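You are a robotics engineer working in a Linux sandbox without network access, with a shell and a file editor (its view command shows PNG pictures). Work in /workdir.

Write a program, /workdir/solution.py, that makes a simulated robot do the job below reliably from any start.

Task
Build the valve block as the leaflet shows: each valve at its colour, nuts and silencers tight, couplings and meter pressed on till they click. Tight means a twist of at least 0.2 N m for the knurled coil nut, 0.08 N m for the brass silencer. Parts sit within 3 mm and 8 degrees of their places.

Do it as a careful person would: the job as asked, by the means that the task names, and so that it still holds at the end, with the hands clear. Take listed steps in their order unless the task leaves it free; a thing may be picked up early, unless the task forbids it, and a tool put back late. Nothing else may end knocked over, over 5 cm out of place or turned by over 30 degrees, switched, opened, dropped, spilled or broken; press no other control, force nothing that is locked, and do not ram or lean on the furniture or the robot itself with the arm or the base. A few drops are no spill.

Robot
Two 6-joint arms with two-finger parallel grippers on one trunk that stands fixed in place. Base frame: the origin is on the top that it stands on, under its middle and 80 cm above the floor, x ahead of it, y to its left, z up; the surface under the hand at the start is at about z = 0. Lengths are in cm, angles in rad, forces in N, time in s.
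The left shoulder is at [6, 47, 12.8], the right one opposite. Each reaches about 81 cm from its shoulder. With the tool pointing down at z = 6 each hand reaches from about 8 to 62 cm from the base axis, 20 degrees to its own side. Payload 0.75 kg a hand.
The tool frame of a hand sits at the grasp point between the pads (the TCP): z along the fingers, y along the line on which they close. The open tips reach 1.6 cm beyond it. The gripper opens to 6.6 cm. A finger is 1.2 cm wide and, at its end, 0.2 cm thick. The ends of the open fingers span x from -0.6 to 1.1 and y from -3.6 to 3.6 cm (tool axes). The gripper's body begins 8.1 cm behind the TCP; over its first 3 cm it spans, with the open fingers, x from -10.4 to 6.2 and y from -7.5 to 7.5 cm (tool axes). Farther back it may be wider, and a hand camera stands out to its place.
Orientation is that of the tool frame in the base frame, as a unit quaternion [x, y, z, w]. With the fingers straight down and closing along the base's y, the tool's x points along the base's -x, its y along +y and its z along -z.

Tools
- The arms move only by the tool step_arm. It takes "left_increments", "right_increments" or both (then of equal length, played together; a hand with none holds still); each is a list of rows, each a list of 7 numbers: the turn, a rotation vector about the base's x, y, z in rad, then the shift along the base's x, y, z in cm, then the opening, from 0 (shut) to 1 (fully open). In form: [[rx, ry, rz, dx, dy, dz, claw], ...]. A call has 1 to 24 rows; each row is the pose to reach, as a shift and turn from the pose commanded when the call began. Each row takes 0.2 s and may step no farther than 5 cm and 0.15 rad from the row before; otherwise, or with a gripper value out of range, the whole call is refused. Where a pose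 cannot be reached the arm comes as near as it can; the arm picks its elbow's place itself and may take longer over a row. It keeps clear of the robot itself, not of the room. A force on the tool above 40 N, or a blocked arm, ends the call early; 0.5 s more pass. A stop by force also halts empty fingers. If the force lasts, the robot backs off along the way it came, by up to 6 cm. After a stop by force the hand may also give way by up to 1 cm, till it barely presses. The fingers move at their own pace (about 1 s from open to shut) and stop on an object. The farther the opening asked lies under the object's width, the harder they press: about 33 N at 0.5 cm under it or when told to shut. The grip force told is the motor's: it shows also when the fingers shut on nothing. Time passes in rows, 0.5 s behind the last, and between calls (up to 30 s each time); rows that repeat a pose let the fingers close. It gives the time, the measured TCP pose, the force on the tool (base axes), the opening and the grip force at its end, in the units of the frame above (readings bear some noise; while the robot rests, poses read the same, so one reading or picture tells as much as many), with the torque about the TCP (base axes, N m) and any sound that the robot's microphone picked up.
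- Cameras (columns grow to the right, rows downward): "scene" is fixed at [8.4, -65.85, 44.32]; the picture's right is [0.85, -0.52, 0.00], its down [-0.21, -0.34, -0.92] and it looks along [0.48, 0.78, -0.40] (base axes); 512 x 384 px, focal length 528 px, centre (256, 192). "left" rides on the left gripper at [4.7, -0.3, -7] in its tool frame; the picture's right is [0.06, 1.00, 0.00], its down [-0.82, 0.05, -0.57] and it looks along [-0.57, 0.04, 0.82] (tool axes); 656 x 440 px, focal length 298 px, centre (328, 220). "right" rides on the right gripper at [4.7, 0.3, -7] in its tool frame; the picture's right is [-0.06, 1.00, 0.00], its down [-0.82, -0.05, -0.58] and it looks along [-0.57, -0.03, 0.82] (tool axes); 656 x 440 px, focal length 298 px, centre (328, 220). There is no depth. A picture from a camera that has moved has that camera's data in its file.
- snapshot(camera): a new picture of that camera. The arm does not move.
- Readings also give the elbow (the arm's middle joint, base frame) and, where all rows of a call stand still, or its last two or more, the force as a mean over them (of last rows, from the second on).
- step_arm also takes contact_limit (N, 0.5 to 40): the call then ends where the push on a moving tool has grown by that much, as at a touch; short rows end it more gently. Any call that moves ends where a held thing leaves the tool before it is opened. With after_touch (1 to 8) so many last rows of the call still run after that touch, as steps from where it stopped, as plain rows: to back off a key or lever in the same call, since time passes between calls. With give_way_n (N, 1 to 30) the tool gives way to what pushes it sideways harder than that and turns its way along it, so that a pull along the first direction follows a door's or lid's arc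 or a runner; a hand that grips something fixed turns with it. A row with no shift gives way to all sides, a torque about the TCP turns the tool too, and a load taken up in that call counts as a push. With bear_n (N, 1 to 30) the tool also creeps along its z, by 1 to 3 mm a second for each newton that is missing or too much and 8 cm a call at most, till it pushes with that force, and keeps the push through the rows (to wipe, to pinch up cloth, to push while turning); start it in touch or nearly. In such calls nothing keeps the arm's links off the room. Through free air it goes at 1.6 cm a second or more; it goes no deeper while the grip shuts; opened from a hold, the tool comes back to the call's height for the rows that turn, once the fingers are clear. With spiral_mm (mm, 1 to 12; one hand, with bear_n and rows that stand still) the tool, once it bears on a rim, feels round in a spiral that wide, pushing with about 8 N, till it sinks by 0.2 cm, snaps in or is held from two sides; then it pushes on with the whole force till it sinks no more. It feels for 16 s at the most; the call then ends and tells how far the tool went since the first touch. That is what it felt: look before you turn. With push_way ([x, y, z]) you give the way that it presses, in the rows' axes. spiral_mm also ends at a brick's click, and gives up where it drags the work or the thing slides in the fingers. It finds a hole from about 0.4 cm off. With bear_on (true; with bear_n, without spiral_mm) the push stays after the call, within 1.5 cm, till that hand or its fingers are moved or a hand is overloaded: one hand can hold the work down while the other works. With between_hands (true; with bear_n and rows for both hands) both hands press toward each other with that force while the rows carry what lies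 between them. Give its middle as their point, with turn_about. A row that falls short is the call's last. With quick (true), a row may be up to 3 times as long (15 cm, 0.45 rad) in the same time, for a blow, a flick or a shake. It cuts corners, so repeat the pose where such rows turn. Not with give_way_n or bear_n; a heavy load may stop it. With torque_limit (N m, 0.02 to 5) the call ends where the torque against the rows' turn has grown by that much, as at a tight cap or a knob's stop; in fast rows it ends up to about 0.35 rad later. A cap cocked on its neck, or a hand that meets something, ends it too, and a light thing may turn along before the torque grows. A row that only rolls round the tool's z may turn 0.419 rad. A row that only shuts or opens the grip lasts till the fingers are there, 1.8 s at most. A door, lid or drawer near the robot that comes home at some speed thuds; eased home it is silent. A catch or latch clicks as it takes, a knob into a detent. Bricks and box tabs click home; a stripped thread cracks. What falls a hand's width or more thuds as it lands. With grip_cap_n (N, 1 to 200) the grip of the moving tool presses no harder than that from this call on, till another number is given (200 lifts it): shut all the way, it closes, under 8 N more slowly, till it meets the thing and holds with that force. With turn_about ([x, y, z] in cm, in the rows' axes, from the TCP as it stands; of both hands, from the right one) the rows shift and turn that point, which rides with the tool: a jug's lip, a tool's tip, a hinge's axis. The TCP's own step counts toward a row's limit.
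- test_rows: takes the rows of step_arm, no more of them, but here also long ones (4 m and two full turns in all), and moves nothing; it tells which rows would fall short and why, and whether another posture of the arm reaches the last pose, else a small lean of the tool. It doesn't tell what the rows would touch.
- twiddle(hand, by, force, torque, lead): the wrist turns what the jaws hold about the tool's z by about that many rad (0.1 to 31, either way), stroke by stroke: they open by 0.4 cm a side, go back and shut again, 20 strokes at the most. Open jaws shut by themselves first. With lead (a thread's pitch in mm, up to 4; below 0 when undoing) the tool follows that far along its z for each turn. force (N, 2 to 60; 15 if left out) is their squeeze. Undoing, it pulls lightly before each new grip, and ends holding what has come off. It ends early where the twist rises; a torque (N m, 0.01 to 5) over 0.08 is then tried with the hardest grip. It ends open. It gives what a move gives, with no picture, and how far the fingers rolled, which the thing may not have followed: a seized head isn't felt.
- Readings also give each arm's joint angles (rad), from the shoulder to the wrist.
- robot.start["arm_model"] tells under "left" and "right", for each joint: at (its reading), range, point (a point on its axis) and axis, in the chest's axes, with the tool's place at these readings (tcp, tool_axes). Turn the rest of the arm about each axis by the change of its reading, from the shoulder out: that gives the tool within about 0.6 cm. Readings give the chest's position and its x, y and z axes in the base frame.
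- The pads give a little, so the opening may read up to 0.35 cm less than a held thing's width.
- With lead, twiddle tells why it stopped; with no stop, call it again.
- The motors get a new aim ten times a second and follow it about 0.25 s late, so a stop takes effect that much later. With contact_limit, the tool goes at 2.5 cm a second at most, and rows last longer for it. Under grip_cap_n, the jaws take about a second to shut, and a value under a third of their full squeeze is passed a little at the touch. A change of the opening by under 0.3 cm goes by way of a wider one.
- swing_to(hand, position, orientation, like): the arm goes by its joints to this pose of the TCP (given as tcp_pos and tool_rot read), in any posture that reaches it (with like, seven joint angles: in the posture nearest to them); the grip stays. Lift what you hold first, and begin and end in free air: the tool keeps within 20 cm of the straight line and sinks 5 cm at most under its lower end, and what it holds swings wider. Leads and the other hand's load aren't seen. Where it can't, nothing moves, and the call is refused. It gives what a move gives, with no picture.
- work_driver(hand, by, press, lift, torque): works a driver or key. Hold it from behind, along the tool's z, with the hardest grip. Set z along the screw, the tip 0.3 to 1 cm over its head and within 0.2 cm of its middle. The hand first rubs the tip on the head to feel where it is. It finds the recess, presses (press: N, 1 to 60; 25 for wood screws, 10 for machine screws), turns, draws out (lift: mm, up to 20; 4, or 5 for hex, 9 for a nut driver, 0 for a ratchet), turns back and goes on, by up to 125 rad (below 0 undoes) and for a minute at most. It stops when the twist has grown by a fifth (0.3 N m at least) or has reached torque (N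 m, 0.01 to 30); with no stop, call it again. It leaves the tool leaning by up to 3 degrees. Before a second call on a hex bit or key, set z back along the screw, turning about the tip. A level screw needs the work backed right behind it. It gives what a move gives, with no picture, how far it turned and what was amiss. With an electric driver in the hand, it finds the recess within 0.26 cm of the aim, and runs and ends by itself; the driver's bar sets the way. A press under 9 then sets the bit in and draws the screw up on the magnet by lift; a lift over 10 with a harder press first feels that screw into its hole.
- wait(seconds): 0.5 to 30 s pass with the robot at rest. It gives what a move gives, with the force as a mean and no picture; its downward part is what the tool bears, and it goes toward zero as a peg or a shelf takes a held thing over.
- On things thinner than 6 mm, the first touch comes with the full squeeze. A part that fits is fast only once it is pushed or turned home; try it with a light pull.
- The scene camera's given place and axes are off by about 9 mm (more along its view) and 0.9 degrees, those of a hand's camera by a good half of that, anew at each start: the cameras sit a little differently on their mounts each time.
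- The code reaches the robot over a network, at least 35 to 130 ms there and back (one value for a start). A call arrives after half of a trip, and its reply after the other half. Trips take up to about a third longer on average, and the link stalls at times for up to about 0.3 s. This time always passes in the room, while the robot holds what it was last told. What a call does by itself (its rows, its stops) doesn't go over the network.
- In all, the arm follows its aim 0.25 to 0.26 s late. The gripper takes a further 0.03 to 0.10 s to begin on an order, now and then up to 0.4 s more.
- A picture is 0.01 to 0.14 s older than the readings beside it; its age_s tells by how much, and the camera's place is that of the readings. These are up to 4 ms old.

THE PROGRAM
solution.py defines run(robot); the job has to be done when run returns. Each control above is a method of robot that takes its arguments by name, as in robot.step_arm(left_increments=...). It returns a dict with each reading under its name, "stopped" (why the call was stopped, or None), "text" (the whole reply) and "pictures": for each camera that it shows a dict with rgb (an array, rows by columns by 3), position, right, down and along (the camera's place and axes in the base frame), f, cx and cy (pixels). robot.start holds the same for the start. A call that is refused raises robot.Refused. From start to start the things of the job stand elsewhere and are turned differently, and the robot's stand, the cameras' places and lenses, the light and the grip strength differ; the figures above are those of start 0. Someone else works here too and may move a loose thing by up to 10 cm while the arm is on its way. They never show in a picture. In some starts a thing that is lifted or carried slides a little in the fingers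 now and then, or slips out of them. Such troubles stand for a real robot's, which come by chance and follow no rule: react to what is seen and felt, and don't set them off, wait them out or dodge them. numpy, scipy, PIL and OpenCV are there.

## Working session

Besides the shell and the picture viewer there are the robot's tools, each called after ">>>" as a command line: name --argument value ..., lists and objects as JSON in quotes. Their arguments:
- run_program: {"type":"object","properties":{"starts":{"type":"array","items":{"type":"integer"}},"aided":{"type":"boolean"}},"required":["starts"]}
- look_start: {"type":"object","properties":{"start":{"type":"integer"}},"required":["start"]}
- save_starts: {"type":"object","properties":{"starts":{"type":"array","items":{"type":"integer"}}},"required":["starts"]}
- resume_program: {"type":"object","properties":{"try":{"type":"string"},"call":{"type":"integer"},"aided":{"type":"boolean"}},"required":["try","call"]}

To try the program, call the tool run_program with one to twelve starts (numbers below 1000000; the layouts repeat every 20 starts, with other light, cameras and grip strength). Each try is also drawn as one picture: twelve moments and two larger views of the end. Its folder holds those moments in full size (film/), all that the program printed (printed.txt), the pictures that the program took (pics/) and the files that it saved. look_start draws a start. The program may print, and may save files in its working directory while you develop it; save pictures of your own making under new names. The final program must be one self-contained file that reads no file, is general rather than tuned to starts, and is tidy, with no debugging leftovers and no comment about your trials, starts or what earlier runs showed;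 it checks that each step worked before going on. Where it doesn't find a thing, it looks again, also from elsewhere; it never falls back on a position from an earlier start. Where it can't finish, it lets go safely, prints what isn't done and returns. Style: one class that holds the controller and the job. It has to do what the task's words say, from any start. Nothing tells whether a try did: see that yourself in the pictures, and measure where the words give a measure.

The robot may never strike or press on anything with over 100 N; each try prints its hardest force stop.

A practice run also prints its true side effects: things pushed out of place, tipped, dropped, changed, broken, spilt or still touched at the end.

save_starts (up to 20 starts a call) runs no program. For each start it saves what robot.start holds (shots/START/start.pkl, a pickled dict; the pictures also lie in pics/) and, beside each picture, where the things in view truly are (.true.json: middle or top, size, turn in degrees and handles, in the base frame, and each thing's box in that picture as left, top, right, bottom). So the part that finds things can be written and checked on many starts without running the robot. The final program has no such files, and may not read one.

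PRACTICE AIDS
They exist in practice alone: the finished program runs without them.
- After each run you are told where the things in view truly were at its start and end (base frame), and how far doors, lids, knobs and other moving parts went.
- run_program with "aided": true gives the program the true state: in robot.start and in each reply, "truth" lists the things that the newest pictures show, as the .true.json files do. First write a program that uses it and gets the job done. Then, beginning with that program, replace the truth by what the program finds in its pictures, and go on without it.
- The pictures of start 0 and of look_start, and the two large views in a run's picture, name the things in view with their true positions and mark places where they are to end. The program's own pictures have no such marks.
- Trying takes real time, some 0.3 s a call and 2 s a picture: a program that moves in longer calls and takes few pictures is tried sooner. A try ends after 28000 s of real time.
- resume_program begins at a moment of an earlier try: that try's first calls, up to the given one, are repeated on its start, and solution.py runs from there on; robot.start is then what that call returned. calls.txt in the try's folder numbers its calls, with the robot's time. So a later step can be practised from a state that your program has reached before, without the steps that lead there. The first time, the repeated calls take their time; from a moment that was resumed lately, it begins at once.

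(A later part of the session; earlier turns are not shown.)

```bash
cd /workdir; cat src/f_job.py
```

```text
# ---------------------------------------------------------------- the controller and the job

PLAY = np.array([0.3, 1.5, 0.5, 0.4, 0.45, 0.4]) * DEG   # command that a joint's friction takes up when it turns back
STIFFNESS = 22   # the newtons with which a hand presses for each cm that it is kept from its command
BLOCKED = 15   # the push from below that friction alone doesn't explain
CLEAR = 8.8   # the height at which the hand and its load pass over everything
STANDOFF = 5.5   # how far the hand stays back for a close look at a part
STROKE = 2.85   # how far the wrist rolls to either side to turn a threaded part
IDLE_TORQUE = 0.035   # the share of the wrist's own friction in its torque reading

# Where the hands look at the bench from: x, y to the hand's own side, and the pitch in degrees.
SURVEYS = [[(20, 28, 0), (31, 32, 0), (41, 30, 12), (38, 12, 15), (29, 10, 0), (19, 9, 0)],
           [(14, 20, -12), (24, 44, 0), (36, 42, 10), (34, 22, 0), (33, 4, 22), (24, 3, 0), (15, 8, -10)]]
# How the hands look at the manifold to calibrate: yaw, pitch and roll in degrees, and the distance.
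CALIBRATION = [(0, 0, 0, 24), (0, 28, 0, 23), (0, 10, -25, 26), (-55, 0, 0, 23), (-100, 28, 0, 28),
               (-25, 15, 0, 27), (20, 15, -10, 25), (-75, 15, 0, 26)]


class Setback(Exception):
    """A step didn't work out, so the part has to be looked for again."""


class ValveBlockJob:
    """Calibrates both arms on the manifold, then fetches, fits and checks one part after the other."""

    def __init__(self, robot):
        self.robot = robot
        self.reply = robot.start
        self.base = np.eye(4)   # the robot's base in the manifold's frame
        self.bench = np.eye(4)   # the mat and what is round it, in the robot's base frame
        self.scene = manifold()   # with the parts that are on it
        self.seats = list(SEATS)   # those that are still to be filled
        self.loose = []   # the parts on the bench, in the robot's base frame
        self.ruled_out = []   # the places on the bench that have proved to be no part or no free spot
        self.failed_grips = []   # the tool's poses in which picking up didn't work, in the robot's base frame
        self.at_seat = False   # whether the present part may have got onto its peg
        self.clicked = False
        self.hands = [self.new_hand("left", 1), self.new_hand("right", -1)]

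    def new_hand(self, name, side):
        start = self.robot.start
        arm = arm_of(start, name)
        tool = self.read_pose(name)
        angles = inverse(arm, tool, arm.home)
        mount = inv(tool) @ self.camera_pose(start["pictures"][name])
        return SimpleNamespace(name=name, side=side, arm=arm, angles=angles, aim=angles, slack=np.zeros(6),
                               opening=FULL_OPENING, mount=mount, camera=mount, white=np.ones(3), errors=np.zeros(12),
                               sightings=[], held=None, parked=False)

    def note(self, *things):
        pass

    # ------------------------------------------------------------ readings

    def read_pose(self, name):
        return pose(Rotation.from_quat(self.reply[name + "_tool_rot"]).as_matrix(), self.reply[name + "_tcp_pos"])

    @staticmethod
    def camera_pose(picture):
        axes = np.transpose([picture["right"], picture["down"], picture["along"]])
        return pose(Rotation.from_matrix(axes).as_matrix(), picture["position"])

    def width(self, hand):
        return self.reply[hand.name + "_grip_width"]

    def twisting(self, hand):
        """The torque about the vertical against a hand that screws something down."""
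        return self.reply[hand.name + "_moment"][2]

    def listen(self, reply):
        self.clicked |= "snap" in str(reply.get("heard"))

    def note_pose(self, hand, tool, near):
        angles = inverse(hand.arm, tool, near)
        angles = near if angles is None else angles
        hand.slack = (hand.slack - (angles - hand.angles)).clip(-PLAY / 2, PLAY / 2)
        hand.angles = angles

    def tool(self, hand, angles=None):
        """Where the hand truly is, in the manifold's frame."""
        angles = hand.angles if angles is None else angles
        return self.base @ forward(hand.arm, angles + hand.errors[:6])[0] @ pose(hand.errors[6:9], hand.errors[9:])

    def angles_for(self, hand, tool):
        """The readings at which the hand has this pose, or None if it can't take it."""
        angles = posture(hand.arm, inv(self.base) @ tool @ inv(pose(hand.errors[6:9], hand.errors[9:])))
        if angles is None:
            return None
        angles = wrapped(angles - hand.errors[:6])
        return angles if np.all(np.abs(angles - hand.arm.limits.mean(1)) < np.ptp(hand.arm.limits, 1) / 2 - 0.06) else None

    # ------------------------------------------------------------ moving

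    def step(self, hand, rows, **options):
        """Plays twists of the commanded pose; tells whether all of them ran."""
        rows = [[*map(float, row), hand.opening / FULL_OPENING] for row in rows]
        self.reply = self.robot.step_arm(**{hand.name + "_increments": rows}, **options)
        self.note_pose(hand, self.read_pose(hand.name), np.array(self.reply[hand.name + "_joint angles"])[JOINTS])
        self.listen(self.reply)
        ran = not self.reply["stopped"] and "out of reach" not in self.reply["text"]
        if not ran:
            hand.aim, hand.slack = hand.angles, np.zeros(6)
        if hand.held and ("left the tool" in str(self.reply["stopped"]) or self.width(hand) < hand.held.width - 0.8):
            hand.held, self.loose = None, []
            raise Setback("it slipped out of the fingers")
        return ran

    def play(self, hand, aims, **options):
        """Commands these joint angles row by row; tells whether all rows ran."""
        for first in range(0, len(aims), 24):
            part = aims[first:first + 24]
            start = forward(hand.arm, hand.aim)[0]
            hand.slack, hand.aim = hand.slack + part[-1] - hand.aim, part[-1]
            if not self.step(hand, [twist(start, forward(hand.arm, aim)[0]) for aim in part], **options):
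                return False
        return True

    def rows_to(self, hand, start, end, pace):
        """Eases from one set of joint angles to another, by at most pace cm a row."""
        span = twist(forward(hand.arm, start)[0], forward(hand.arm, end)[0])
        turn = max(norm(span[:3]), np.abs(end - start).max())
        count = int(np.ceil(max(norm(span[3:]) / pace, turn / min(0.125, 0.05 * pace), 0.3) * 1.1 + 0.6))
        while True:
            shares = np.cumsum(np.minimum(np.minimum(np.arange(1, count + 1), np.arange(count, 0, -1)), 2.5))
            aims = [start + (end - start) * share / shares[-1] for share in shares]
            frames = [forward(hand.arm, aim)[0] for aim in [start] + aims]
            steps = np.array([twist(a, b) for a, b in zip(frames, frames[1:])])
            if norm(steps[:, :3], axis=1).max() < 0.14 and norm(steps[:, 3:], axis=1).max() < 4.7:
                return aims
            count += 1

    def move(self, hand, *goals, pace=4.0, **options):
        """Moves through joint readings; a joint that turns back first takes up its play."""
        aims, lead, slack = [], hand.aim - hand.angles, hand.slack
        for start, goal in zip([hand.angles, *goals], goals):
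            needed = np.where(np.abs(goal - start) > 0.04 * DEG, np.sign(goal - start) * 0.45 * PLAY, slack)
            lead, slack = lead + needed - slack, needed
            aims += self.rows_to(hand, start + lead, goal + lead, pace)
        return self.play(hand, aims, **options)

    @staticmethod
    def shouldered(hand, angles, height):
        """These angles, with the hand lifted by the shoulder alone, which doesn't make it sway."""
        return angles + np.eye(6)[1] * height / forward(hand.arm, angles)[1][5, 1]

    def reading_for(self, hand, tool):
        angles = self.angles_for(hand, tool)
        if angles is None:
            raise Setback("the hand can't take the pose")
        return angles

    def settle(self, hand, tool, across=0.15, along=0.15, tries=4):
        """Corrects the hand's pose till it is near enough; tells whether it got there."""
        goal = self.reading_for(hand, tool)
        for left in range(tries, -1, -1):
            error, push = twist(self.tool(hand), tool), self.reply[hand.name + "_ft_force"][2]
            if push > BLOCKED:
                self.play(hand, [self.shouldered(hand, hand.aim, push / STIFFNESS)])
                return False
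            if norm(error[3:5]) < across and abs(error[5]) < along and norm(error[:3]) < 1.2 * DEG:
                return True
            change = goal - hand.angles
            if not left or not self.move(hand, hand.angles + np.where(np.abs(change) > 0.1 * DEG, 0.8 * change, 0)):
                return False

    def drawn_in(self, hand, tool):
        """The nearest pose toward the shoulder that the hand takes with ease."""
        for _ in range(60):
            wrist = self.base[:3, :3] @ wrist_offset(hand.arm, inv(self.base) @ tool)
            if norm(wrist) < EASY_REACH:
                break
            tool = at(*-0.3 * wrist[:2] / norm(wrist[:2])) @ tool
        return tool

    @staticmethod
    def lowest(hand, tool):
        points = gripper(FULL_OPENING).points
        if hand.held:
            points = np.vstack([points, apply(hand.held.pose, hand.held.kind.corners)])
        return apply(tool, points)[:, 2].min()

    def overhead(self, hand, tool):
        return self.drawn_in(hand, raised(tool, max(0, CLEAR - self.lowest(hand, tool))))

    def lift(self, hand, height):
        """Takes the hand straight up."""
        tool, steps = self.tool(hand), np.linspace(0, height, int(height / 2.5) + 2)[1:]
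        goals = [self.angles_for(hand, raised(tool, step)) for step in steps if step > 1.2]
        self.move(hand, self.shouldered(hand, hand.angles, 1.0), *(goal for goal in goals if goal is not None), pace=2)

    def travel(self, hand, tool):
        """Goes up, across and down to a pose, with the other hand out of the way."""
        for other in self.hands:
            if other is not hand and not other.parked:
                self.park(other)
        hand.parked = False
        self.cross_to(hand, tool)

    def cross_to(self, hand, tool):
        now, goals = self.tool(hand), [self.reading_for(hand, tool)]
        span = twist(now, tool)
        if norm(span[3:5]) > 2 or norm(span[:3]) > 20 * DEG:
            up, over = self.angles_for(hand, self.overhead(hand, now)), self.reading_for(hand, self.overhead(hand, tool))
            if up is None:
                up = self.shouldered(hand, hand.angles, max(0, CLEAR - self.lowest(hand, now)))
            halfway = (up + over) / 2
            sag = CLEAR - self.lowest(hand, self.tool(hand, halfway))
            goals = [up, *([self.shouldered(hand, halfway, sag + 0.5)] if sag > 0.5 else []), over, *goals]
        distinct = [goal for goal, after in zip(goals, goals[1:]) if min(norm(goal - after), norm(goal - hand.angles)) > 0.01]
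        if not self.move(hand, *distinct, goals[-1]):
            raise Setback("the arm was stopped on its way")

    def park(self, hand):
        self.cross_to(hand, self.base @ pointing((22, 38 * hand.side, 25)))
        hand.parked = True

    def set_fingers(self, hand, opening, rows=1):
        hand.opening = min(opening, FULL_OPENING)
        self.step(hand, np.zeros((rows, 6)))

    def bear(self, hand, force, rows=np.zeros((8, 6)), **options):
        """Pushes the hand along its fingers with a force."""
        self.step(hand, rows, bear_n=force, **options)
        hand.aim, hand.slack = hand.angles, np.zeros(6)

    @staticmethod
    def rolled(hand):
        """How far the last joint is told to roll, clockwise as seen from behind the hand."""
        return -hand.side * hand.aim[5]

    def roll(self, hand, by, pace, still=0, **options):
        """Lets the arm go slack and rolls the last joint alone, by pace rad a row; tells whether it got there."""
        start = hand.aim - hand.slack * (np.arange(6) < 5)
        shares = [*np.linspace(0, 1, int(abs(by) / pace) + 2), *[1] * still]
        return self.play(hand, [start - np.eye(6)[5] * hand.side * by * share for share in shares], **options)

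    # ------------------------------------------------------------ seeing

    def look(self, hand):
        """A picture of the hand's camera, taken at rest."""
        for _ in range(4):
            before = forward(hand.arm, hand.angles)[0]
            reply = self.robot.snapshot(camera=hand.name)
            self.listen(reply)
            picture = reply["pictures"][hand.name]
            tool = self.camera_pose(picture) @ inv(hand.mount)
            self.note_pose(hand, tool, hand.angles)
            if norm(tool[:3, 3] - before[:3, 3]) < 0.13:
                break
        view = SimpleNamespace(image=cv2.GaussianBlur(picture["rgb"].astype(np.float32), (0, 0), 0.7),
                               focal=picture["f"], centre=np.array([picture["cx"], picture["cy"]]) - 0.5,
                               hand=hand, angles=hand.angles, width=self.width(hand), greys=np.zeros((0, 3)))
        self.frame_view(view)
        return view

    def frame_view(self, view):
        view.tool = self.tool(view.hand, view.angles)
        view.camera = view.tool @ view.hand.camera
        view.hidden = silhouette(view, fingers(view.width), inv(view.hand.camera), 4)

    def calibrate_camera(self, hand, views):
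        """Finds the camera's true place on the hand from the fingers, which alone stay sharp in a mean of views."""
        mean = SimpleNamespace(**{**vars(views[0]), "image": np.mean([view.image for view in views], 0)})
        fits = [fit([(mean, inv(hand.mount), None)], fingers(mean.width), np.eye(4), [0.5 * DEG] * 3 + [0.4] * 3,
                    (30, 15, 8, 4, 2), at(x, 0, z)) for x in (-0.6, 0, 0.6) for z in (-0.8, 0, 0.8)]
        hand.camera = inv(max(fits, key=lambda found: found.score).pose) @ hand.mount

    def calibrate_arms(self):
        """Fits the base's place and each arm's errors to all sightings of the manifold."""
        spread = np.r_[0.15 * DEG, 0.15 * DEG, 1, 30, 30, 30, np.tile([2 * DEG] * 6 + [0.3 * DEG] * 3 + [0.06] * 3, 2)]
        noise = np.array([0.25 * DEG] * 3 + [0.08] * 3)
        for tolerance in (100, 30, 8, 4, 4):
            level = np.r_[np.cross(UP, self.base[:3, 2])[:2], np.zeros(4)]
            information = np.diag(spread ** -2.0)
            pull = -information @ np.r_[level, self.hands[0].errors, self.hands[1].errors]
            for index, hand in enumerate(self.hands):
                for angles, seen in hand.sightings:
                    tool = self.tool(hand, angles)
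                    slope = np.zeros((6, 30))
                    slope[:, :6] = np.eye(6)
                    slope[3:, :3] = np.cross(np.eye(3), tool[:3, 3]).T
                    joints = np.kron(np.eye(2), self.base[:3, :3]) @ forward(hand.arm, angles + hand.errors[:6])[1]
                    slope[:, 6 + 12 * index:18 + 12 * index] = np.c_[joints, np.kron(np.eye(2), tool[:3, :3])]
                    slope, miss = slope / noise[:, None], twist(tool, seen) / noise
                    trust = 1 / (1 + (norm(miss) / tolerance) ** 2)
                    information += trust * slope.T @ slope
                    pull += trust * slope.T @ miss
            change = np.linalg.solve(information, pull)
            self.base = pose(change[:3], change[3:6]) @ self.base
            for hand, errors in zip(self.hands, change[6:].reshape(2, 12)):
                hand.errors = hand.errors + errors

    def sight_manifold(self, view, search=False):
        """Corrects a view's pose by the manifold in it; tells whether that could be seen."""
        block = track_manifold(view, self.scene) if view.hand.sightings else None
        if block is None and search:
            block = find_manifold(view, inv(self.base) @ view.camera, self.scene)
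            if block is not None:
                if not any(hand.sightings for hand in self.hands):
                    self.base = inv(at(*block[:3, 3], yaw_of(block)))
                    self.frame_view(view)
                block = self.base @ block
        if block is None:
            return False
        view.tool, view.camera = inv(block) @ view.tool, inv(block) @ view.camera
        return True

    def follow_manifold(self, view, search=False):
        """Shifts the job's frame to where a view shows the manifold, which stands loose on the mat."""
        expected = view.tool
        if not self.sight_manifold(view, search):
            return False
        turn = twist(expected, view.tool)[2]
        self.base = at(*view.tool[:3, 3], turn) @ at(*-expected[:3, 3]) @ self.base
        return True

    def survey(self, hand, stations):
        views = []
        for x, y, pitch in stations:
            self.travel(hand, self.drawn_in(hand, self.base @ pointing((x, y * hand.side, 23), 0, pitch * DEG)))
            views.append(self.look(hand))
        return views

    def view_of(self, hand, point, yaw, pitch, roll, distance):
        """A picture with a point in its middle; the angles are in degrees and mirrored for the right hand."""
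        tool = pointing((0, 0, 0), yaw * hand.side * DEG, pitch * DEG, roll * hand.side * DEG)
        tool = at(*point - apply(tool, np.array([4.7, 0, -7]) + np.array([-0.2, 0, 0.98]) * distance)) @ tool
        self.travel(hand, self.overhead(hand, raised(tool, max(0, 13.5 - tool[2, 3]))))
        return self.look(hand)

    def add_sighting(self, view):
        self.frame_view(view)
        if self.sight_manifold(view, search=True):
            view.hand.sightings.append((view.angles, view.tool))
            self.calibrate_arms()
            view.greys = colours_at(view, [(x, y, 0) for x in (-5.5, -3.5, -1.5, 2.4) for y in (-9, -3, 3, 9)])

    def calibrate(self):
        """Finds the manifold, and by it the errors of the arms and cameras. Gives the views that it took."""
        views = []
        for stations in SURVEYS:
            for hand in self.hands:
                fresh = self.survey(hand, stations)
                views += fresh
                self.calibrate_camera(hand, [view for view in views if view.hand is hand])
                for view in fresh[::-1]:
                    self.add_sighting(view)
            if any(hand.sightings for hand in self.hands):
                break
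        else:
            raise Setback("the manifold isn't in sight")
        for hand in self.hands[::-1]:
            enough = len(hand.sightings) + 5
            for stance in CALIBRATION:
                if len(hand.sightings) < enough:
                    views.append(self.view_of(hand, (-2, 0, 0), *stance))
                    self.add_sighting(views[-1])
            if len(hand.sightings) < 3:
                raise Setback(f"the {hand.name} camera doesn't show the manifold")
            greys = np.vstack([view.greys for view in views if view.hand is hand])
            greys = greys[greys.max(1) < 235]
            hand.white = np.median(greys / greys.mean(1, keepdims=True), 0)
        self.bench = inv(self.base)
        return views
```

```bash
cd /workdir; cat src/g_stock.py src/d_models.py
```

```text
    # ------------------------------------------------------------ the loose parts

    def levels_at(self, point):
        """The heights on which a part at this place may rest."""
        levels, on_bench = [], apply(inv(self.base @ self.bench), point)
        for surface in (BLOCK, RACK, MAT, BOARD, TABLE):
            distance = outside(surface, point if surface is BLOCK else on_bench)
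            if distance < 1:
                levels.append(surface[4])
            if distance < -1.9:
                return levels

    def middle_of(self, part):
        return apply(self.base @ part.place, part.kind.middle)

    def is_taken(self, point, parts):
        return any(norm((self.middle_of(part) - point)[:2]) < 0.5 + part.kind.width / 2 for part in parts)

    def sight_part(self, view, kind, near, radius, others=(), thorough=True):
        """The best fit of a kind within a radius of a place, or None."""
        fits = [identify(view, kind, spot, self.levels_at(spot), thorough)
                for spot in spots([view], kind, self.scene, near, [2 * radius + 6] * 2)
                if norm((spot - near)[:2]) < radius and not self.is_taken(spot, others)]
        return max(fits, key=lambda found: found.merit, default=None)

    def part_from(self, kind, found):
        """A loose part from its fit. One that nearly stands upright is taken to stand."""
        frame = found.pose
        if kind is COIL or kind is GASKET:
            frame = max(frame, frame @ pose((np.pi, 0, 0), 2 * kind.middle), key=lambda either: either[2, 2])
        stands = tilt_of(frame) < 6 * DEG
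        if stands:
            frame = at(*apply(frame, kind.middle)[:2], found.level, 0 if kind is METER else yaw_of(frame))
        return SimpleNamespace(kind=kind, place=inv(self.base) @ frame, level=found.level, stands=stands, merit=found.merit)

    def clear_views(self, views, spot):
        """The views that show a spot whole, the nearest first."""
        bodies = [shape.planes for shape in self.scene if shape.planes is not None]
        views = [view for view in views if len(in_sight(view, spot + ring(1.7, 0, corners=8))) == 8
                 and not any(behind(planes, view.camera[:3, 3], spot[None])[0] for planes in bodies)]
        return sorted(views, key=lambda view: norm(view.camera[:3, 3] - spot) ** 2 / (view.camera[2, 3] - spot[2]))

    def missing(self, kind):
        return sum(seat.kind is kind for seat in self.seats) - sum(part.kind is kind for part in self.loose)

    def take_stock(self, views):
        """Lists the loose parts that the views show."""
        for view in views:
            self.frame_view(view)
        self.loose = []
        kinds = {seat.kind.name: seat.kind for seat in self.seats}.values()
        area = apply(self.base, (35, 0, 0)), (58, 112)
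        candidates = [(kind, spot, self.clear_views(views, spot)) for kind in kinds
                      for spot in spots(views, kind, self.scene, *area)
                      if outside(BOARD, apply(inv(self.base @ self.bench), spot)) < 5 or abs(spot[1]) < 40
                      if not self.is_taken(spot, [other for other in self.ruled_out if other.kind is kind])]
        for rank, thorough, least in ((0, False, 0.6), (0, True, 0.52), (1, True, 0.52), (2, True, 0.35)):
            fits = [(kind, self.sight_part(view, kind, spot, 1.8, thorough=thorough)) for kind, spot, clear in candidates
                    if self.missing(kind) and not self.is_taken(spot, self.loose)
                    for view in (clear[rank:rank + 1] if least > 0.5 else clear[:rank + 1])]
            parts = [self.part_from(kind, found) for kind, found in fits if found and found.merit > least]
            for part in sorted(parts, key=lambda part: -part.merit):
                if self.missing(part.kind) and not self.is_taken(self.middle_of(part), self.loose):
                    self.loose.append(part)

    def search(self, kind):
        """Looks over the bench, and then from other places, till no part of a kind is missing."""
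        views = []
        for stations in SURVEYS:
            for hand in sorted(self.hands, key=lambda hand: hand.parked):
                hand.opening = FULL_OPENING
                views += self.survey(hand, stations)
            for view in views[::-1]:
                self.frame_view(view)
                if self.follow_manifold(view, search=True):
                    break
            self.take_stock(views)
            if not self.missing(kind):
                return

    def choose(self, seat):
        """The loose part that is handiest for a seat."""
        if self.missing(seat.kind):
            self.search(seat.kind)
        shoulders = [apply(self.base, hand.arm.points[1]) for hand in self.hands_for(seat)]
        parts = [part for part in self.loose if part.kind is seat.kind]
        if not parts:
            raise Setback("it isn't in sight")
        return min(parts, key=lambda part: (part.level != BLOCK[4], norm(shoulders - self.middle_of(part), axis=1).min()))

    def look_again(self, hand, part):
        """Fixes a part's pose from close by, or from above if it has been moved."""
        others = [other for other in self.loose if other is not part]
        middle = self.middle_of(part)
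        found = self.sight_part(self.look(hand), part.kind, middle, 2.8, others)
        for yaw in (0, -60):
            if not found or found.merit < 0.34:
                hand.opening = FULL_OPENING
                found = self.sight_part(self.view_of(hand, middle, yaw, 10, 0, 26), part.kind, middle, 13, others)
        if not found or found.merit < 0.34:
            self.ruled_out.append(part)
            self.loose = others
            raise Setback("it is no longer where it was seen")
        vars(part).update(vars(self.part_from(part.kind, found)))

    # ------------------------------------------------------------ planning

    def obstacles(self, near, without=None):
        """The manifold and the loose parts round a place, as one solid."""
        model = self.scene + [shape for part in self.loose if part is not without
                              for shape in placed(part.kind.model, self.base @ part.place)]
        return solid([shape for shape in model if shape is model[0] or norm((shape.points.mean(0) - near)[:2]) < 17])

    def ground(self, margin=0.0):
        """The mat, the board and the table as one solid, widened by a margin."""
        surfaces = np.array([MAT, BOARD, TABLE]) + np.array([-1, 1, -1, 1, 0]) * margin
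        return solid(placed([box(*surface, -9) for surface in surfaces], self.base @ self.bench))

    def strain(self, hand, tool):
        """A cost that grows toward the end of the arm's reach and with an unusual yaw of the hand."""
        distance = stretch(hand.arm, inv(self.base) @ tool)
        yaw = np.arctan2(-tool[0, 1], tool[1, 1])
        return 0.15 * max(0, distance - 55) + 0.25 * abs(wrapped(yaw + 0.3 * hand.side)) if distance < REACH else np.inf

    @staticmethod
    def crowding(room):
        """A cost for the room that is left beside the hand."""
        return 4 * max(0, 0.9 - room) ** 2 if room > -0.1 else np.inf

    @staticmethod
    def grip_on(kind, spin=0.0, pitch=0.0):
        """The tool's pose in the axes of a part that it holds. A threaded part is held on the wrist's axis."""
        ahead = 0.05 if kind.torque else 0.3
        return pointing(UP * (kind.tips + TIPS - PADS), spin, pitch) @ at(-ahead, 0, -PADS)

    def hands_for(self, seat):
        """The hands that reach a seat."""
        tool = inv(self.base) @ at(*seat.place[:2], seat.peg + 0.6) @ self.grip_on(seat.kind)
        hands = sorted(self.hands, key=lambda hand: stretch(hand.arm, tool))
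        return hands[:1] + [hand for hand in hands[1:] if stretch(hand.arm, tool) < max(EASY_REACH, stretch(hands[0].arm, tool) + 0.3)]

    def plan_seating(self, hand, seat, grip):
        """The cost of putting a part on its seat with this grip, and the part's pose there."""
        around = solid([shape for shape in self.scene if norm((shape.points.mean(0) - seat.place)[:2]) > 2])
        spin = np.arctan2(-grip[0, 1], grip[1, 1])
        best = np.inf, None
        for yaw in [0] if seat.kind.keyed else np.array([0, 30, -30, 60, -60, 90, -90]) * DEG - spin:
            goal = at(*seat.place, yaw)
            tool, hover = goal @ grip, at(*seat.place[:2], seat.peg + 0.4, yaw) @ grip
            cost = 0.5 * abs(wrapped(yaw + spin))
            if cost < best[0] and self.angles_for(hand, hover) is not None and self.angles_for(hand, tool) is not None:
                cost += self.crowding(gap(gripper(seat.kind.width + 1), raised(tool, 0.9 - min(0.9, seat.kind.tips)), around) + 0.3)
                best = min(best, (cost, goal), key=lambda option: option[0])
        return best

    def plan_grip(self, part, seat):
        """The best hand and grip for a loose part, and whether that grip takes it straight to its seat."""
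        kind, frame, able = part.kind, self.base @ part.place, self.hands_for(seat)
        level_spin = 0 if part.stands else np.arctan2(frame[2, 1], frame[2, 0])
        spins = np.arange(0, 360, 15) * DEG + level_spin if kind.round else np.arange(4) * np.pi / 2
        options = []
        for spin, pitch in product(spins, np.arange(-150, 151, 10)):
            grip = self.grip_on(kind, spin, pitch * DEG)
            tool, lengthwise = frame @ grip, not kind.round and abs(np.sin(spin)) > 0.5
            if tool[2, 2] > -np.cos(48 * DEG) or abs(tool[2, 1]) > np.sin(26 * DEG):
                continue
            for hand in self.hands:
                direct = part.stands and pitch == 0 and not lengthwise and any(hand is other for other in able)
                cost = self.strain(hand, tool @ at(z=-STANDOFF)) + self.strain(hand, tool) + 2 * abs(tool[2, 1])
                cost += (0 if direct else 3) + 0.04 * abs(pitch) + 0.6 * (pitch < 0) + 3 * lengthwise
                if not hand.parked and norm(self.tool(hand)[:3, 3] - tool[:3, 3]) < 10:
                    cost += min(0.6, norm(twist(self.tool(hand), tool)[:3]))
                for miss in (twist(self.base @ other, tool) for other in self.failed_grips):
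                    cost += 1.5 * (norm(miss[3:]) < 2 and norm(miss[:3]) < 28 * DEG)
                options.append(SimpleNamespace(cost=cost, hand=hand, grip=grip, direct=direct,
                                               width=kind.width + 1.1 * lengthwise))
        around, ground, ledges = self.obstacles(frame[:3, 3], part), self.ground(), self.ground(0.7)
        best, seatings = SimpleNamespace(cost=np.inf), {}
        for plan in sorted(options, key=lambda option: option.cost):
            if plan.cost >= best.cost:
                break
            plan.opening = min(plan.width + 2, FULL_OPENING)
            shape = gripper(plan.opening)
            too_deep = max(0, 0.05 - gap(shape, frame @ plan.grip, ground))
            plan.grip = plan.grip @ at(z=-too_deep)
            tool = frame @ plan.grip
            if too_deep > 0.45 or gap(shape, tool, ground) < -0.05:
                continue
            plan.cost += self.crowding(gap(shape, tool, around)) + 2 * too_deep
            plan.cost += 2 * (-0.05 - gap(shape, tool, ledges)).clip(0)
            if plan.cost >= best.cost or any(self.angles_for(plan.hand, tool @ at(z=-back)) is None for back in (0, STANDOFF)):
                continue
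            if plan.direct:
                key = (plan.hand.name, kind.keyed and plan.grip.tobytes())
                if key not in seatings:
                    seatings[key] = self.plan_seating(plan.hand, seat, plan.grip)[0]
                plan.direct = seatings[key] < np.inf
                plan.cost += min(seatings[key], 3)
            if plan.cost < best.cost:
                best = plan
        if best.cost == np.inf:
            raise Setback("no hand can get at it")
        return best

    def free_spots(self, kind, margin):
        """Places on the mat, or else on the table, where a part can be put down, each with a cost."""
        x, y = np.mgrid[-19:14:0.5, -28:28.1:1.5].reshape(2, -1)
        on_bench = np.c_[x, y, np.where(x < BOARD[0], TABLE[4], MAT[4])]
        points = apply(self.base @ self.bench, on_bench)
        edge = np.where(x < BOARD[0], outside(BOARD, on_bench) - 2.5, -outside(MAT, on_bench))
        block = np.minimum(outside(BLOCK, points), outside(RACK, on_bench)) - kind.width / 2
        others = np.min([np.full(len(x), 9.0)] + [norm((points - self.middle_of(part))[:, :2], axis=1) - part.kind.width / 2
                                                  for part in self.loose + self.ruled_out], 0) - kind.width / 2
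        costs = 2 * (x < BOARD[0]) + 0.7 * sum((want + margin - room).clip(0) for want, room in ((2, edge), (1.2, block), (3, others)))
        usable = (edge > 1.3) & (block > 0.8) & (others > 1.2) & (apply(inv(self.base), points)[:, 0] > 14)
        return points[usable], costs[usable]

    def plan_rest(self, hand, seat):
        """The pose in which to put the held part down: upright if that can be, and in reach for its seat."""
        kind, held, taker = hand.held.kind, hand.held.pose, self.hands_for(seat)[0]
        lean = np.arctan2(-held[0, 2], -held[2, 2])
        pitches = {np.clip(lean, low * DEG, high * DEG) for low, high in ((-36, 53), (-30, 47), (-20, 35), (-8, 20))}
        stances = [(pitch, 2 * abs(lean - pitch) / kind.steady) for pitch in pitches if abs(lean - pitch) <= kind.steady]
        stances += [(pitch, 12) for pitch in lean + np.array([-1, 1]) * np.pi / 2 if -38 * DEG < pitch < 54 * DEG]
        points, costs = self.free_spots(kind, 0 if abs(lean) < 45 * DEG else 1.2)
        for other, height in ((taker, 9), (hand, 7)):
            reaches = norm(apply(inv(self.base), points) + UP * (height - WRIST[2]) - other.arm.points[1], axis=1)
            costs = costs + 0.08 * (reaches - 50).clip(0) + 1.5 * (reaches - EASY_REACH).clip(0)
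        spread = [index for rank, index in enumerate(np.argsort(costs)[:240]) if rank < 6 or rank % 8 == 0]
        options = []
        for (pitch, effort), yaw in product(stances, np.arange(-180, 180, 15) * DEG):
            turn = pointing((0, 0, 0), yaw, pitch) @ held
            turn = at(*-turn[:2, 3], -foot_of(kind, turn)) @ turn
            for index in spread:
                frame = at(*points[index]) @ turn
                cost = costs[index] + effort + self.strain(hand, raised(frame @ inv(held), 4))
                options.append((cost + 2 * kind.keyed * abs(yaw_of(frame)), frame))
        ground, shape, best = self.ground(), gripper(round(hand.held.width + 1.6, 1)), (np.inf, None)
        for cost, frame in sorted(options, key=lambda option: option[0]):
            if cost >= best[0]:
                break
            tool = frame @ inv(held)
            if gap(shape, tool, ground) > -0.3 and all(self.angles_for(hand, raised(tool, up)) is not None for up in (0, 4)):
                around = self.obstacles(frame[:3, 3])
                cost += self.crowding(min(gap(shape, tool, around), gap(kind.solid, frame, around) + 0.2))
                best = min(best, (cost, frame), key=lambda option: option[0])
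        if best[1] is None:
            raise Setback("there is no free spot for it")
        return best[1]


# ---------------------------------------------------------------- the things of the job

TIPS, PADS = 1.55, 1.0   # where the fingers end and where they hold, along the tool's z
FULL_OPENING = 6.6


def corners_of(model):
    return np.vstack([shape.points for shape in model])


def box(x0, x1, y0, y1, z0, z1, **looks):
    return body(rectangle(x0, x1, y0, y1, z0), rectangle(x0, x1, y0, y1, z1), **looks)


def cylinder(radius, z0, z1, x=0.0, y=0.0, corners=28, **looks):
    return body(ring(radius, z0, x, y, corners), ring(radius, z1, x, y, corners), **looks)


def bore(radius, height, x=0.0, tint="dark"):
    """Both mouths of a hole that runs through a part."""
    return [face(ring(radius, height, x), tint), face(ring(radius, 0, x)[::-1], tint)]


def fingers(width):
    """The two fingers in tool axes."""
    wedge = [[0.89, -0.01, 1.53], [-0.1, -0.01, 1.53], [0.89, 0.16, 1.53], [-0.1, 0.16, 1.53],
             [-2.53, 0.68, -5.07], [2.57, 0.68, -5.07], [2.18, 3.17, -5.07], [-0.73, 3.17, -5.07]]
    knuckle = [ring(0.8, y, 2.27, -4.97, 12)[:, [0, 2, 1]] for y in (0.4, 2.9)]
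    root = [[x, y, z] for x, z in ((2.6, -5), (-2.4, -4.6), (2.6, -6), (-2.4, -7)) for y in (0.6, 3.6)]
    return [body((np.array(points) + [0, width / 2, 0]) * [1, side, 1], tint="dark", weight=weight)
            for side in (-1, 1) for points, weight in ((wedge, 1), (np.vstack(knuckle), 0), (root, 0))]


def solid(model, extra=np.zeros((0, 3))):
    """The bodies of a model, merged for measuring gaps."""
    bodies = [shape for shape in model if shape.planes is not None]
    return SimpleNamespace(points=np.vstack([corners_of(bodies), extra]), planes=np.vstack([shape.planes for shape in bodies]),
                           firsts=np.cumsum([0] + [len(shape.planes) for shape in bodies[:-1]]))


@cache
def gripper(width):
    """Fingers, camera and housing as a solid in tool axes."""
    model = fingers(width)
    edges = [np.linspace(wedge.points[:4], wedge.points[[5, 4, 6, 7]], 10).reshape(-1, 3) for wedge in model[::3]]
    edges += [np.linspace((x, -7.5, -8.1), (x, 7.5, -8.1), 8) for x in (-10.4, 6.2)]
    camera = placed([box(-2.1, 2.1, -2.1, 2.1, -2.3, 0)], pose((0, -35 * DEG, 0), (4.7, 0, -7)))
    return solid(model + camera + [box(-10.4, 6.2, -7.5, 7.5, -11.1, -8.1)], np.vstack(edges))


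def gap(moving, frame, fixed):
    """About how far a solid at this pose is from another; below zero where they overlap."""
    def distance(points, other):
        return np.maximum.reduceat(other.planes[:, :3] @ points.T + other.planes[:, 3:], other.firsts).min()

    return min(distance(apply(frame, moving.points), fixed), distance(apply(inv(frame), fixed.points), moving))


def plate(height, tint):
    """The shape that gaskets and valves share; x points to the dowel hole."""
    corners = [(1.7, 1.25), (-1.7, 1.25), (-1.7, -1.25), (1.7, -1.25)]
    rim = np.vstack([ring(0.35, 0, x, y, 16)[np.arange(4 * k, 4 * k + 5) % 16] for k, (x, y) in enumerate(corners)])
    return [body(rim, rim + UP * height, tint=tint), *bore(0.425, height), *bore(0.27, height, 1.36)]


def valve(tint):
    button = body(*(ring(0.4, x, 0.9)[:, ::-1] for x in (-2.05, -2.3)), tint="dark", weight=0.3)
    return plate(2.6, tint) + [button]


def kind_of(name, hue, model, width, tips, steady, torque=0.0, pitch=0.0, **marks):
    """A kind of part.

    The finger tips hold it at `tips` above its foot. Let go at a tilt of up to `steady` degrees, it drops
    back on its foot. A threaded part has the torque that makes it tight and the pitch of its thread.
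    """
    corners = corners_of(model)
    marks = {"round": True, "keyed": False, "clicks": False, "spins": (0,), **marks}
    return SimpleNamespace(name=name, hue=hue, model=model, width=width, tips=tips, steady=steady * DEG, torque=torque,
                           pitch=pitch, corners=corners, middle=UP * corners[:, 2].max() / 2, solid=solid(model),
                           painted=corners_of([shape for shape in model if shape.tint == hue] or model), **marks)


COLOUR_PLACES = {"blue": 6.0, "red": -6.0, "yellow": 0.0}
GASKET = kind_of("gasket", "green", plate(0.6, "green"), 3.2, -0.15, 50, round=False, keyed=True)
VALVES = {tint: kind_of(tint + " valve", tint, valve(tint), 3.2, 0.9, 35, round=False, keyed=True) for tint in COLOUR_PLACES}
COIL = kind_of("coil", "grey", [cylinder(1.49, 0.03, 2.57), face(ring(1.47, 2.58), weight=0.3),
                                face(ring(1.47, 0.02)[::-1], weight=0.3), *bore(0.425, 2.58)], 3.0, 0.9, 42)
NUT = kind_of("nut", "grey", [cylinder(1.28, 0.48, 1.44, weight=0.5), cylinder(0.79, 0, 0.48, weight=0.5),
                              face(ring(1.265, 1.45)), face(ring(1.27, 0.48)[::-1], weight=0.3),
                              face(ring(0.76, 0)[::-1], weight=0.5), *bore(0.425, 1.45, tint="any")],
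              2.6, 0.45, 42, torque=0.2, pitch=0.125)
COUPLING = kind_of("coupling", "blue", [cylinder(0.79, 1.5, 2.57, tint="blue"), cylinder(0.75, 0, 1.5, weight=0.2),
                                        *bore(0.29, 2.58)], 1.55, 1.0, 20, clicks=True)
SILENCER = kind_of("silencer", "brass", [body(ring(0.83, 0.9), ring(0.635, 2.8), ring(0.54, 2.95), tint="brass"),
                                         cylinder(0.93, 0, 0.9, corners=6, tint="brass"),
                                         face(ring(0.93, 0.9, corners=6), weight=0.3)],
                   1.6, 1.2, 22, torque=0.08, pitch=0.09, spins=(0, 20, 40))
METER = kind_of("meter", "grey", [cylinder(1.98, 1.4, 3.28, tint="dark"), cylinder(0.95, 0, 1.4, tint="brass", weight=0.5),
                                  face(ring(1.83, 3.29), "light", 2)], 3.95, 1.7, 15, keyed=True, clicks=True)

# The leaflet's steps in their order: the kind, the place of its foot, and the top of the peg that it goes over.
STUD_TOP, DOWEL_TOP, NIPPLE_TOP, PORT_TOP = 7.02, 1.16, 1.42, 0.81
Seat = namedtuple("Seat", "kind place peg")
SEATS = [*(Seat(GASKET, (0, y, 0), STUD_TOP) for y in COLOUR_PLACES.values()),
         *(Seat(VALVES[tint], (0, y, 0.6), STUD_TOP) for tint, y in COLOUR_PLACES.items()),
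         *(Seat(COIL, (0, y, 3.2), STUD_TOP) for y in COLOUR_PLACES.values()),
         *(Seat(NUT, (0, y, 5.8), STUD_TOP) for y in COLOUR_PLACES.values()),
         *(Seat(COUPLING, (-4.6, y, 0.3), NIPPLE_TOP) for y in COLOUR_PLACES.values()),
         *(Seat(SILENCER, (x, -11.8, 0), PORT_TOP) for x in (1.1, -4.1)),
         Seat(METER, (-1.5, 11.8, 0.3), NIPPLE_TOP)]

# What parts may rest on, as x0, x1, y0, y1 and the height of the top.
BLOCK, RACK = (-5.98, 2.98, -13.94, 13.94, 0), (9.8, 14.4, 9.5, 29.5, -1.5)
MAT, BOARD, TABLE = (-10.5, 15.5, -30, 30, -2.2), (-11.2, 32, -70, 41, -3.1), (-99, 99, -99, 99, -4.5)
MARK_X = -2.8


def outside(surface, points):
    x, y = np.transpose(points)[:2]
    return np.max([surface[0] - x, x - surface[1], surface[2] - y, y - surface[3]], 0)


def manifold():
    """The base of the valve block. Its frame, on the top face at the middle stud, is the job's frame."""
    model = [box(*BLOCK, -2.12, weight=0.05), face(rectangle(*BLOCK), weight=0.2)]
    for tint, y in COLOUR_PLACES.items():
        model += [face(rectangle(MARK_X - 0.25, MARK_X + 0.25, y - 1.5, y + 1.5, 0.01), tint),
                  face(rectangle(-1.93, -0.39, y - 2.1, y + 2.1, -6.01)[:, ::-1], tint),
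                  body(ring(0.39, 0, 0, y), ring(0.39, STUD_TOP - 0.1, 0, y), ring(0.29, STUD_TOP, 0, y), weight=0.5),
                  cylinder(0.24, 0, DOWEL_TOP, 1.4, y, weight=0.5)]
    for kind, (x, y, _), peg in SEATS:
        if kind.clicks:
            model += [cylinder(0.69, 0, 0.3, x, y, 6, tint="brass"),
                      body(ring(0.32, 0.3, x, y), ring(0.32, 1.21, x, y), ring(0.21, peg, x, y), tint="brass")]
        elif kind is SILENCER:
            model.append(cylinder(0.385, 0, peg, x, y, tint="brass"))
    return model
```

```bash
cd /workdir; cat /tmp/sub.py; cat src/a_geo.py src/b_fit.py; cat tr.sh
```

```text
def sub(f,a,b,n=1):
    p='/workdir/src/'+f; s=open(p).read(); assert s.count(a)>=1,(f,a); assert n!=1 or s.count(a)==1,(f,a,s.count(a)); open(p,'w').write(s.replace(a,b))
"""Builds the valve block with two soft arms that are guided by their hand cameras.

Lengths are in cm. A pose is a 4x4 matrix, a twist is [turn, shift].
"""
from collections import namedtuple
from contextlib import suppress
from functools import cache
from itertools import product
from types import SimpleNamespace

import cv2
import numpy as np
from numpy.linalg import inv, norm
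from scipy.spatial import ConvexHull
from scipy.spatial.transform import Rotation

DEG = np.pi / 180
UP = np.array([0.0, 0.0, 1.0])


# ---------------------------------------------------------------- geometry

def pose(turn=(0, 0, 0), shift=(0, 0, 0)):
    """A pose from a rotation (vector or matrix) and a shift."""
    result = np.eye(4)
    turn = np.array(turn, float)
    result[:3, :3] = turn if turn.ndim == 2 else cv2.Rodrigues(turn)[0]
    result[:3, 3] = shift
    return result


def at(x=0.0, y=0.0, z=0.0, yaw=0.0):
    return pose(UP * yaw, (x, y, z))


def apply(frame, points):
    return np.asarray(points, float) @ frame[:3, :3].T + frame[:3, 3]


def twist(start, end):
    """The turn and the shift that lead from one pose to another, in their common axes."""
    turn = Rotation.from_matrix(end[:3, :3] @ start[:3, :3].T).as_rotvec()
    return np.r_[turn, end[:3, 3] - start[:3, 3]]


def moved(frame, step):
    return pose(pose(step[:3])[:3, :3] @ frame[:3, :3], frame[:3, 3] + step[3:])


def raised(frame, height):
    return at(z=height) @ frame


def tilt_of(frame):
    return np.arccos(np.clip(frame[2, 2], -1, 1))


def yaw_of(frame):
    return np.arctan2(frame[1, 0] - frame[0, 1], frame[0, 0] + frame[1, 1])


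def wrapped(angle):
    return (angle + np.pi) % (2 * np.pi) - np.pi


def pointing(place, yaw=0.0, pitch=0.0, roll=0.0):
    """A tool pose with the fingers down; a positive pitch points them away from the camera."""
    turn = Rotation.from_euler("ZYX", [yaw, -pitch, roll])
    return pose(turn.as_matrix() @ np.diag([-1.0, 1.0, -1.0]), place)


# ---------------------------------------------------------------- outlines in pictures

# A model is a list of convex shapes. A body shows its outline and hides what is behind it,
# a face shows its rim from the front. The tint is what a shape has more of than its surroundings.
Shape = namedtuple("Shape", "points tint weight planes")
TINTS = {"any": (0, 0, 0), "red": (1, -.7, -.3), "yellow": (.5, .5, -1), "blue": (-1, 0, 1),
         "green": (-.8, 1, -.2), "brass": (.7, .3, -1), "dark": (-.4, -.4, -.4), "light": (.4, .4, .4)}


def body(*layers, tint="any", weight=1.0):
    points = np.vstack(layers)
    return Shape(points, tint, weight, np.unique(ConvexHull(points).equations.round(5), axis=0))


def face(points, tint="any", weight=1.0):
    return Shape(np.array(points, float), tint, weight, None)


def ring(radius, z, x=0.0, y=0.0, corners=28):
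    angle = np.arange(corners) * 2 * np.pi / corners
    return np.c_[x + radius * np.cos(angle), y + radius * np.sin(angle), np.full(corners, z)]


def rectangle(x0, x1, y0, y1, z):
    return np.array([[x0, y0, z], [x1, y0, z], [x1, y1, z], [x0, y1, z]], float)


def placed(model, frame, weight=1.0):
    result = []
    for shape in model:
        planes = None if shape.planes is None else shape.planes @ inv(frame)
        result.append(Shape(apply(frame, shape.points), shape.tint, shape.weight * weight, planes))
    return result


def project(view, points):
    return points[..., :2] / np.maximum(points[..., 2:], 0.3) * view.focal + view.centre


def silhouette(view, model, frame, grow=0):
    """The pixels that a model covers; frame is its pose in the camera's axes."""
    mask = np.zeros(view.image.shape[:2], np.uint8)
    for shape in model:
        points = apply(frame, shape.points)
        if points[:, 2].max() > 1:
            cv2.fillConvexPoly(mask, cv2.convexHull(project(view, points).round().astype(np.int32)), 1)
    return cv2.dilate(mask, np.ones((2 * grow + 1,) * 2)) > 0


def behind(planes, eye, points):
    """Which points a convex body hides from the eye."""
    start = planes[:, :3] @ eye + planes[:, 3] - 0.02
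    rate = (points - eye) @ planes[:, :3].T + 1e-12
    enter = np.where(rate < 0, -start / rate, 0).max(1)
    leave = np.where(rate > 0, -start / rate, 1).min(1)
    return (enter < leave) & (enter < 0.993)


def outline(view, model, frame, hidden=None):
    """Points on a model's visible edges, with their normals in the picture, tints and weights."""
    eye = inv(frame)[:3, 3]
    rows = [np.zeros((0, 10))]
    for index, shape in enumerate(model):
        corners = shape.points
        seen = apply(frame, corners)
        if shape.weight == 0 or seen[:, 2].min() < 1:
            continue
        if shape.planes is None:
            normal = np.cross(corners[1] - corners[0], corners[2] - corners[1])
            if normal @ (eye - corners[0]) < 0.15 * norm(normal) * norm(eye - corners[0]):
                continue
        pixels = project(view, seen)
        first = cv2.convexHull(pixels.astype(np.float32), returnPoints=False).ravel()
        second = np.roll(first, -1)
        lengths = norm(pixels[second] - pixels[first], axis=1)
        ends = np.r_[0, np.cumsum(lengths)]
        along = np.arange(1.5, ends[-1], max(3, ends[-1] / 250))
        side = np.searchsorted(ends, along) - 1
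        a, b = first[side], second[side]
        share = (along - ends[side]) / lengths[side]
        share = share * seen[a, 2] / (share * seen[a, 2] + (1 - share) * seen[b, 2])
        points = corners[a] + share[:, None] * (corners[b] - corners[a])
        normals = (pixels[b] - pixels[a])[:, ::-1] * [1, -1] / lengths[side, None]
        normals *= np.sign(np.sum(normals * (pixels[a] - pixels.mean(0)), 1))[:, None]
        rows.append(np.c_[points, normals, np.tile([*TINTS[shape.tint], shape.weight, index], (len(a), 1))])
    rows = np.vstack(rows)
    pixels = project(view, apply(frame, rows[:, :3])).round().astype(int)
    inside = np.all((pixels > 3) & (pixels < np.array(view.image.shape[1::-1]) - 4), 1)
    if hidden is not None:
        inside[inside] = ~hidden[pixels[inside, 1], pixels[inside, 0]]
    rows = rows[inside]
    for index, shape in enumerate(model):
        if shape.planes is not None:
            rows = rows[~behind(shape.planes, eye, rows[:, :3]) | (rows[:, 9] == index)]
    return SimpleNamespace(points=rows[:, :3], normals=rows[:, 3:5], tints=rows[:, 5:8],
                           weights=rows[:, 8], shapes=rows[:, 9].astype(int))


def edge_strength(drops, tints):
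    """How well the drops in colour from inside to outside suit each edge's tint."""
    return np.where(tints.any(1)[:, None], np.einsum("nsc,nc->ns", drops, tints),
                    0.6 * np.sqrt(np.einsum("nsc,nsc->ns", drops, drops)))


def nearest_edges(view, pixels, normals, tints, reach):
    """How far along each normal the best edge lies, and how strong it is."""
    steps = np.arange(-reach - 1, reach + 1.01, 0.5)
    profile = 0
    for aside in (-1, 0, 1):
        grid = pixels[:, None] + steps[:, None] * normals[:, None] + aside * (normals[:, ::-1] * [1, -1])[:, None]
        profile = profile + cv2.remap(view.image, grid.astype(np.float32), None, cv2.INTER_LINEAR,
                                      borderMode=cv2.BORDER_REPLICATE) / 3
    drop, steps = profile[:, :-2] - profile[:, 2:], steps[1:-1]
    strength = edge_strength(drop, tints)
    middle = strength[:, 1:-1]
    merit = np.where((middle >= strength[:, 2:]) & (middle > strength[:, :-2]),
                     middle * np.exp(-0.8 * (steps[1:-1] / reach) ** 2), -1)
    best, every = merit.argmax(1) + 1, np.arange(len(pixels))
    before, peak, after = (strength[every, best + k] for k in (-1, 0, 1))
    shift = np.clip(0.5 * (before - after) / np.minimum(before - 2 * peak + after, -1e-6), -0.5, 0.5)
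    return steps[best] + 0.5 * shift, np.where(merit.max(1) > 0, peak, 0)


def fit(sights, model, guess, spread, reaches=(10, 6, 4, 3, 2), start=None, axes=np.eye(4)):
    """Moves a model till its edges lie on those of the pictures.

    A sight is (view, pose of the guess's parent frame in the camera, mask of hidden pixels).
    The spread says how far the pose may lie from the guess, as a twist in axes that ride with the model.
    """
    frame = guess if start is None else start
    scaled = np.kron(np.eye(2), axes[:3, :3].T)
    scaled[3:, :3] = axes[:3, :3].T @ np.cross(np.eye(3), axes[:3, 3]).T
    scaled /= np.array(spread)[:, None]
    prior = scaled.T @ scaled
    result = SimpleNamespace(pose=frame, score=0.0, count=0, information=prior, edges=[])
    for reach in reaches:
        found = []
        for view, parent, hidden in sights:
            edges = outline(view, model, parent @ frame, hidden)
            if len(edges.points):
                pixels = project(view, apply(parent @ frame, edges.points))
                shift, strength = nearest_edges(view, pixels, edges.normals, edges.tints, reach)
                edges.goal = np.sum(pixels * edges.normals, 1) + shift
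                edges.sharp = np.clip((strength - 1.5) / 5, 0, 1)
                found.append((view, parent, edges))
        if not found:
            return result
        for step in range(4):
            information, pull = prior.copy(), prior @ twist(np.eye(4), inv(frame) @ guess)
            for view, parent, edges in found:
                seen = apply(parent @ frame, edges.points)
                edges.miss = edges.goal - np.sum(project(view, seen) * edges.normals, 1)
                slope = np.c_[edges.normals, -np.sum(edges.normals * seen[:, :2], 1) / seen[:, 2]]
                slope = slope * view.focal / seen[:, 2:] @ (parent @ frame)[:3, :3]
                slope = np.c_[np.cross(edges.points, slope), slope]
                trust = edges.weights * edges.sharp / (1 + (edges.miss / max(0.6, reach / (1.5 + step))) ** 2) ** 2
                information += slope.T @ (slope * trust[:, None])
                pull += slope.T @ (trust * edges.miss)
            change = np.linalg.solve(information, pull)
            frame = frame @ pose(change[:3], change[3:])
    result.edges = [edges for _, _, edges in found]
    weights = np.concatenate([edges.weights for edges in result.edges])
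    hits = np.concatenate([edges.sharp / (1 + (edges.miss / 1.1) ** 4) for edges in result.edges])
    result.pose, result.information, result.count = frame, information, weights.sum()
    result.score = weights @ hits / (weights.sum() + 5)
    return result
#!/bin/bash
# tr.sh run from to [pattern to drop]
awk -v a=$2 -v b=$3 '$1>=a && $1<=b' /workdir/runs/$1/trace.txt | grep -v -E "> sight_part|> choose|> plan_grip|> watch|= watch|> plan_rest|> bring|= bring|> pick|= choose|> look_again|> close_in|> align|> release${4:+|$4}" | sed -E 's/ +/ /g; s/; the commanded.*//; s/stopped in row/row/; s/\((left|right) hand\)//' | cut -c1-190
```

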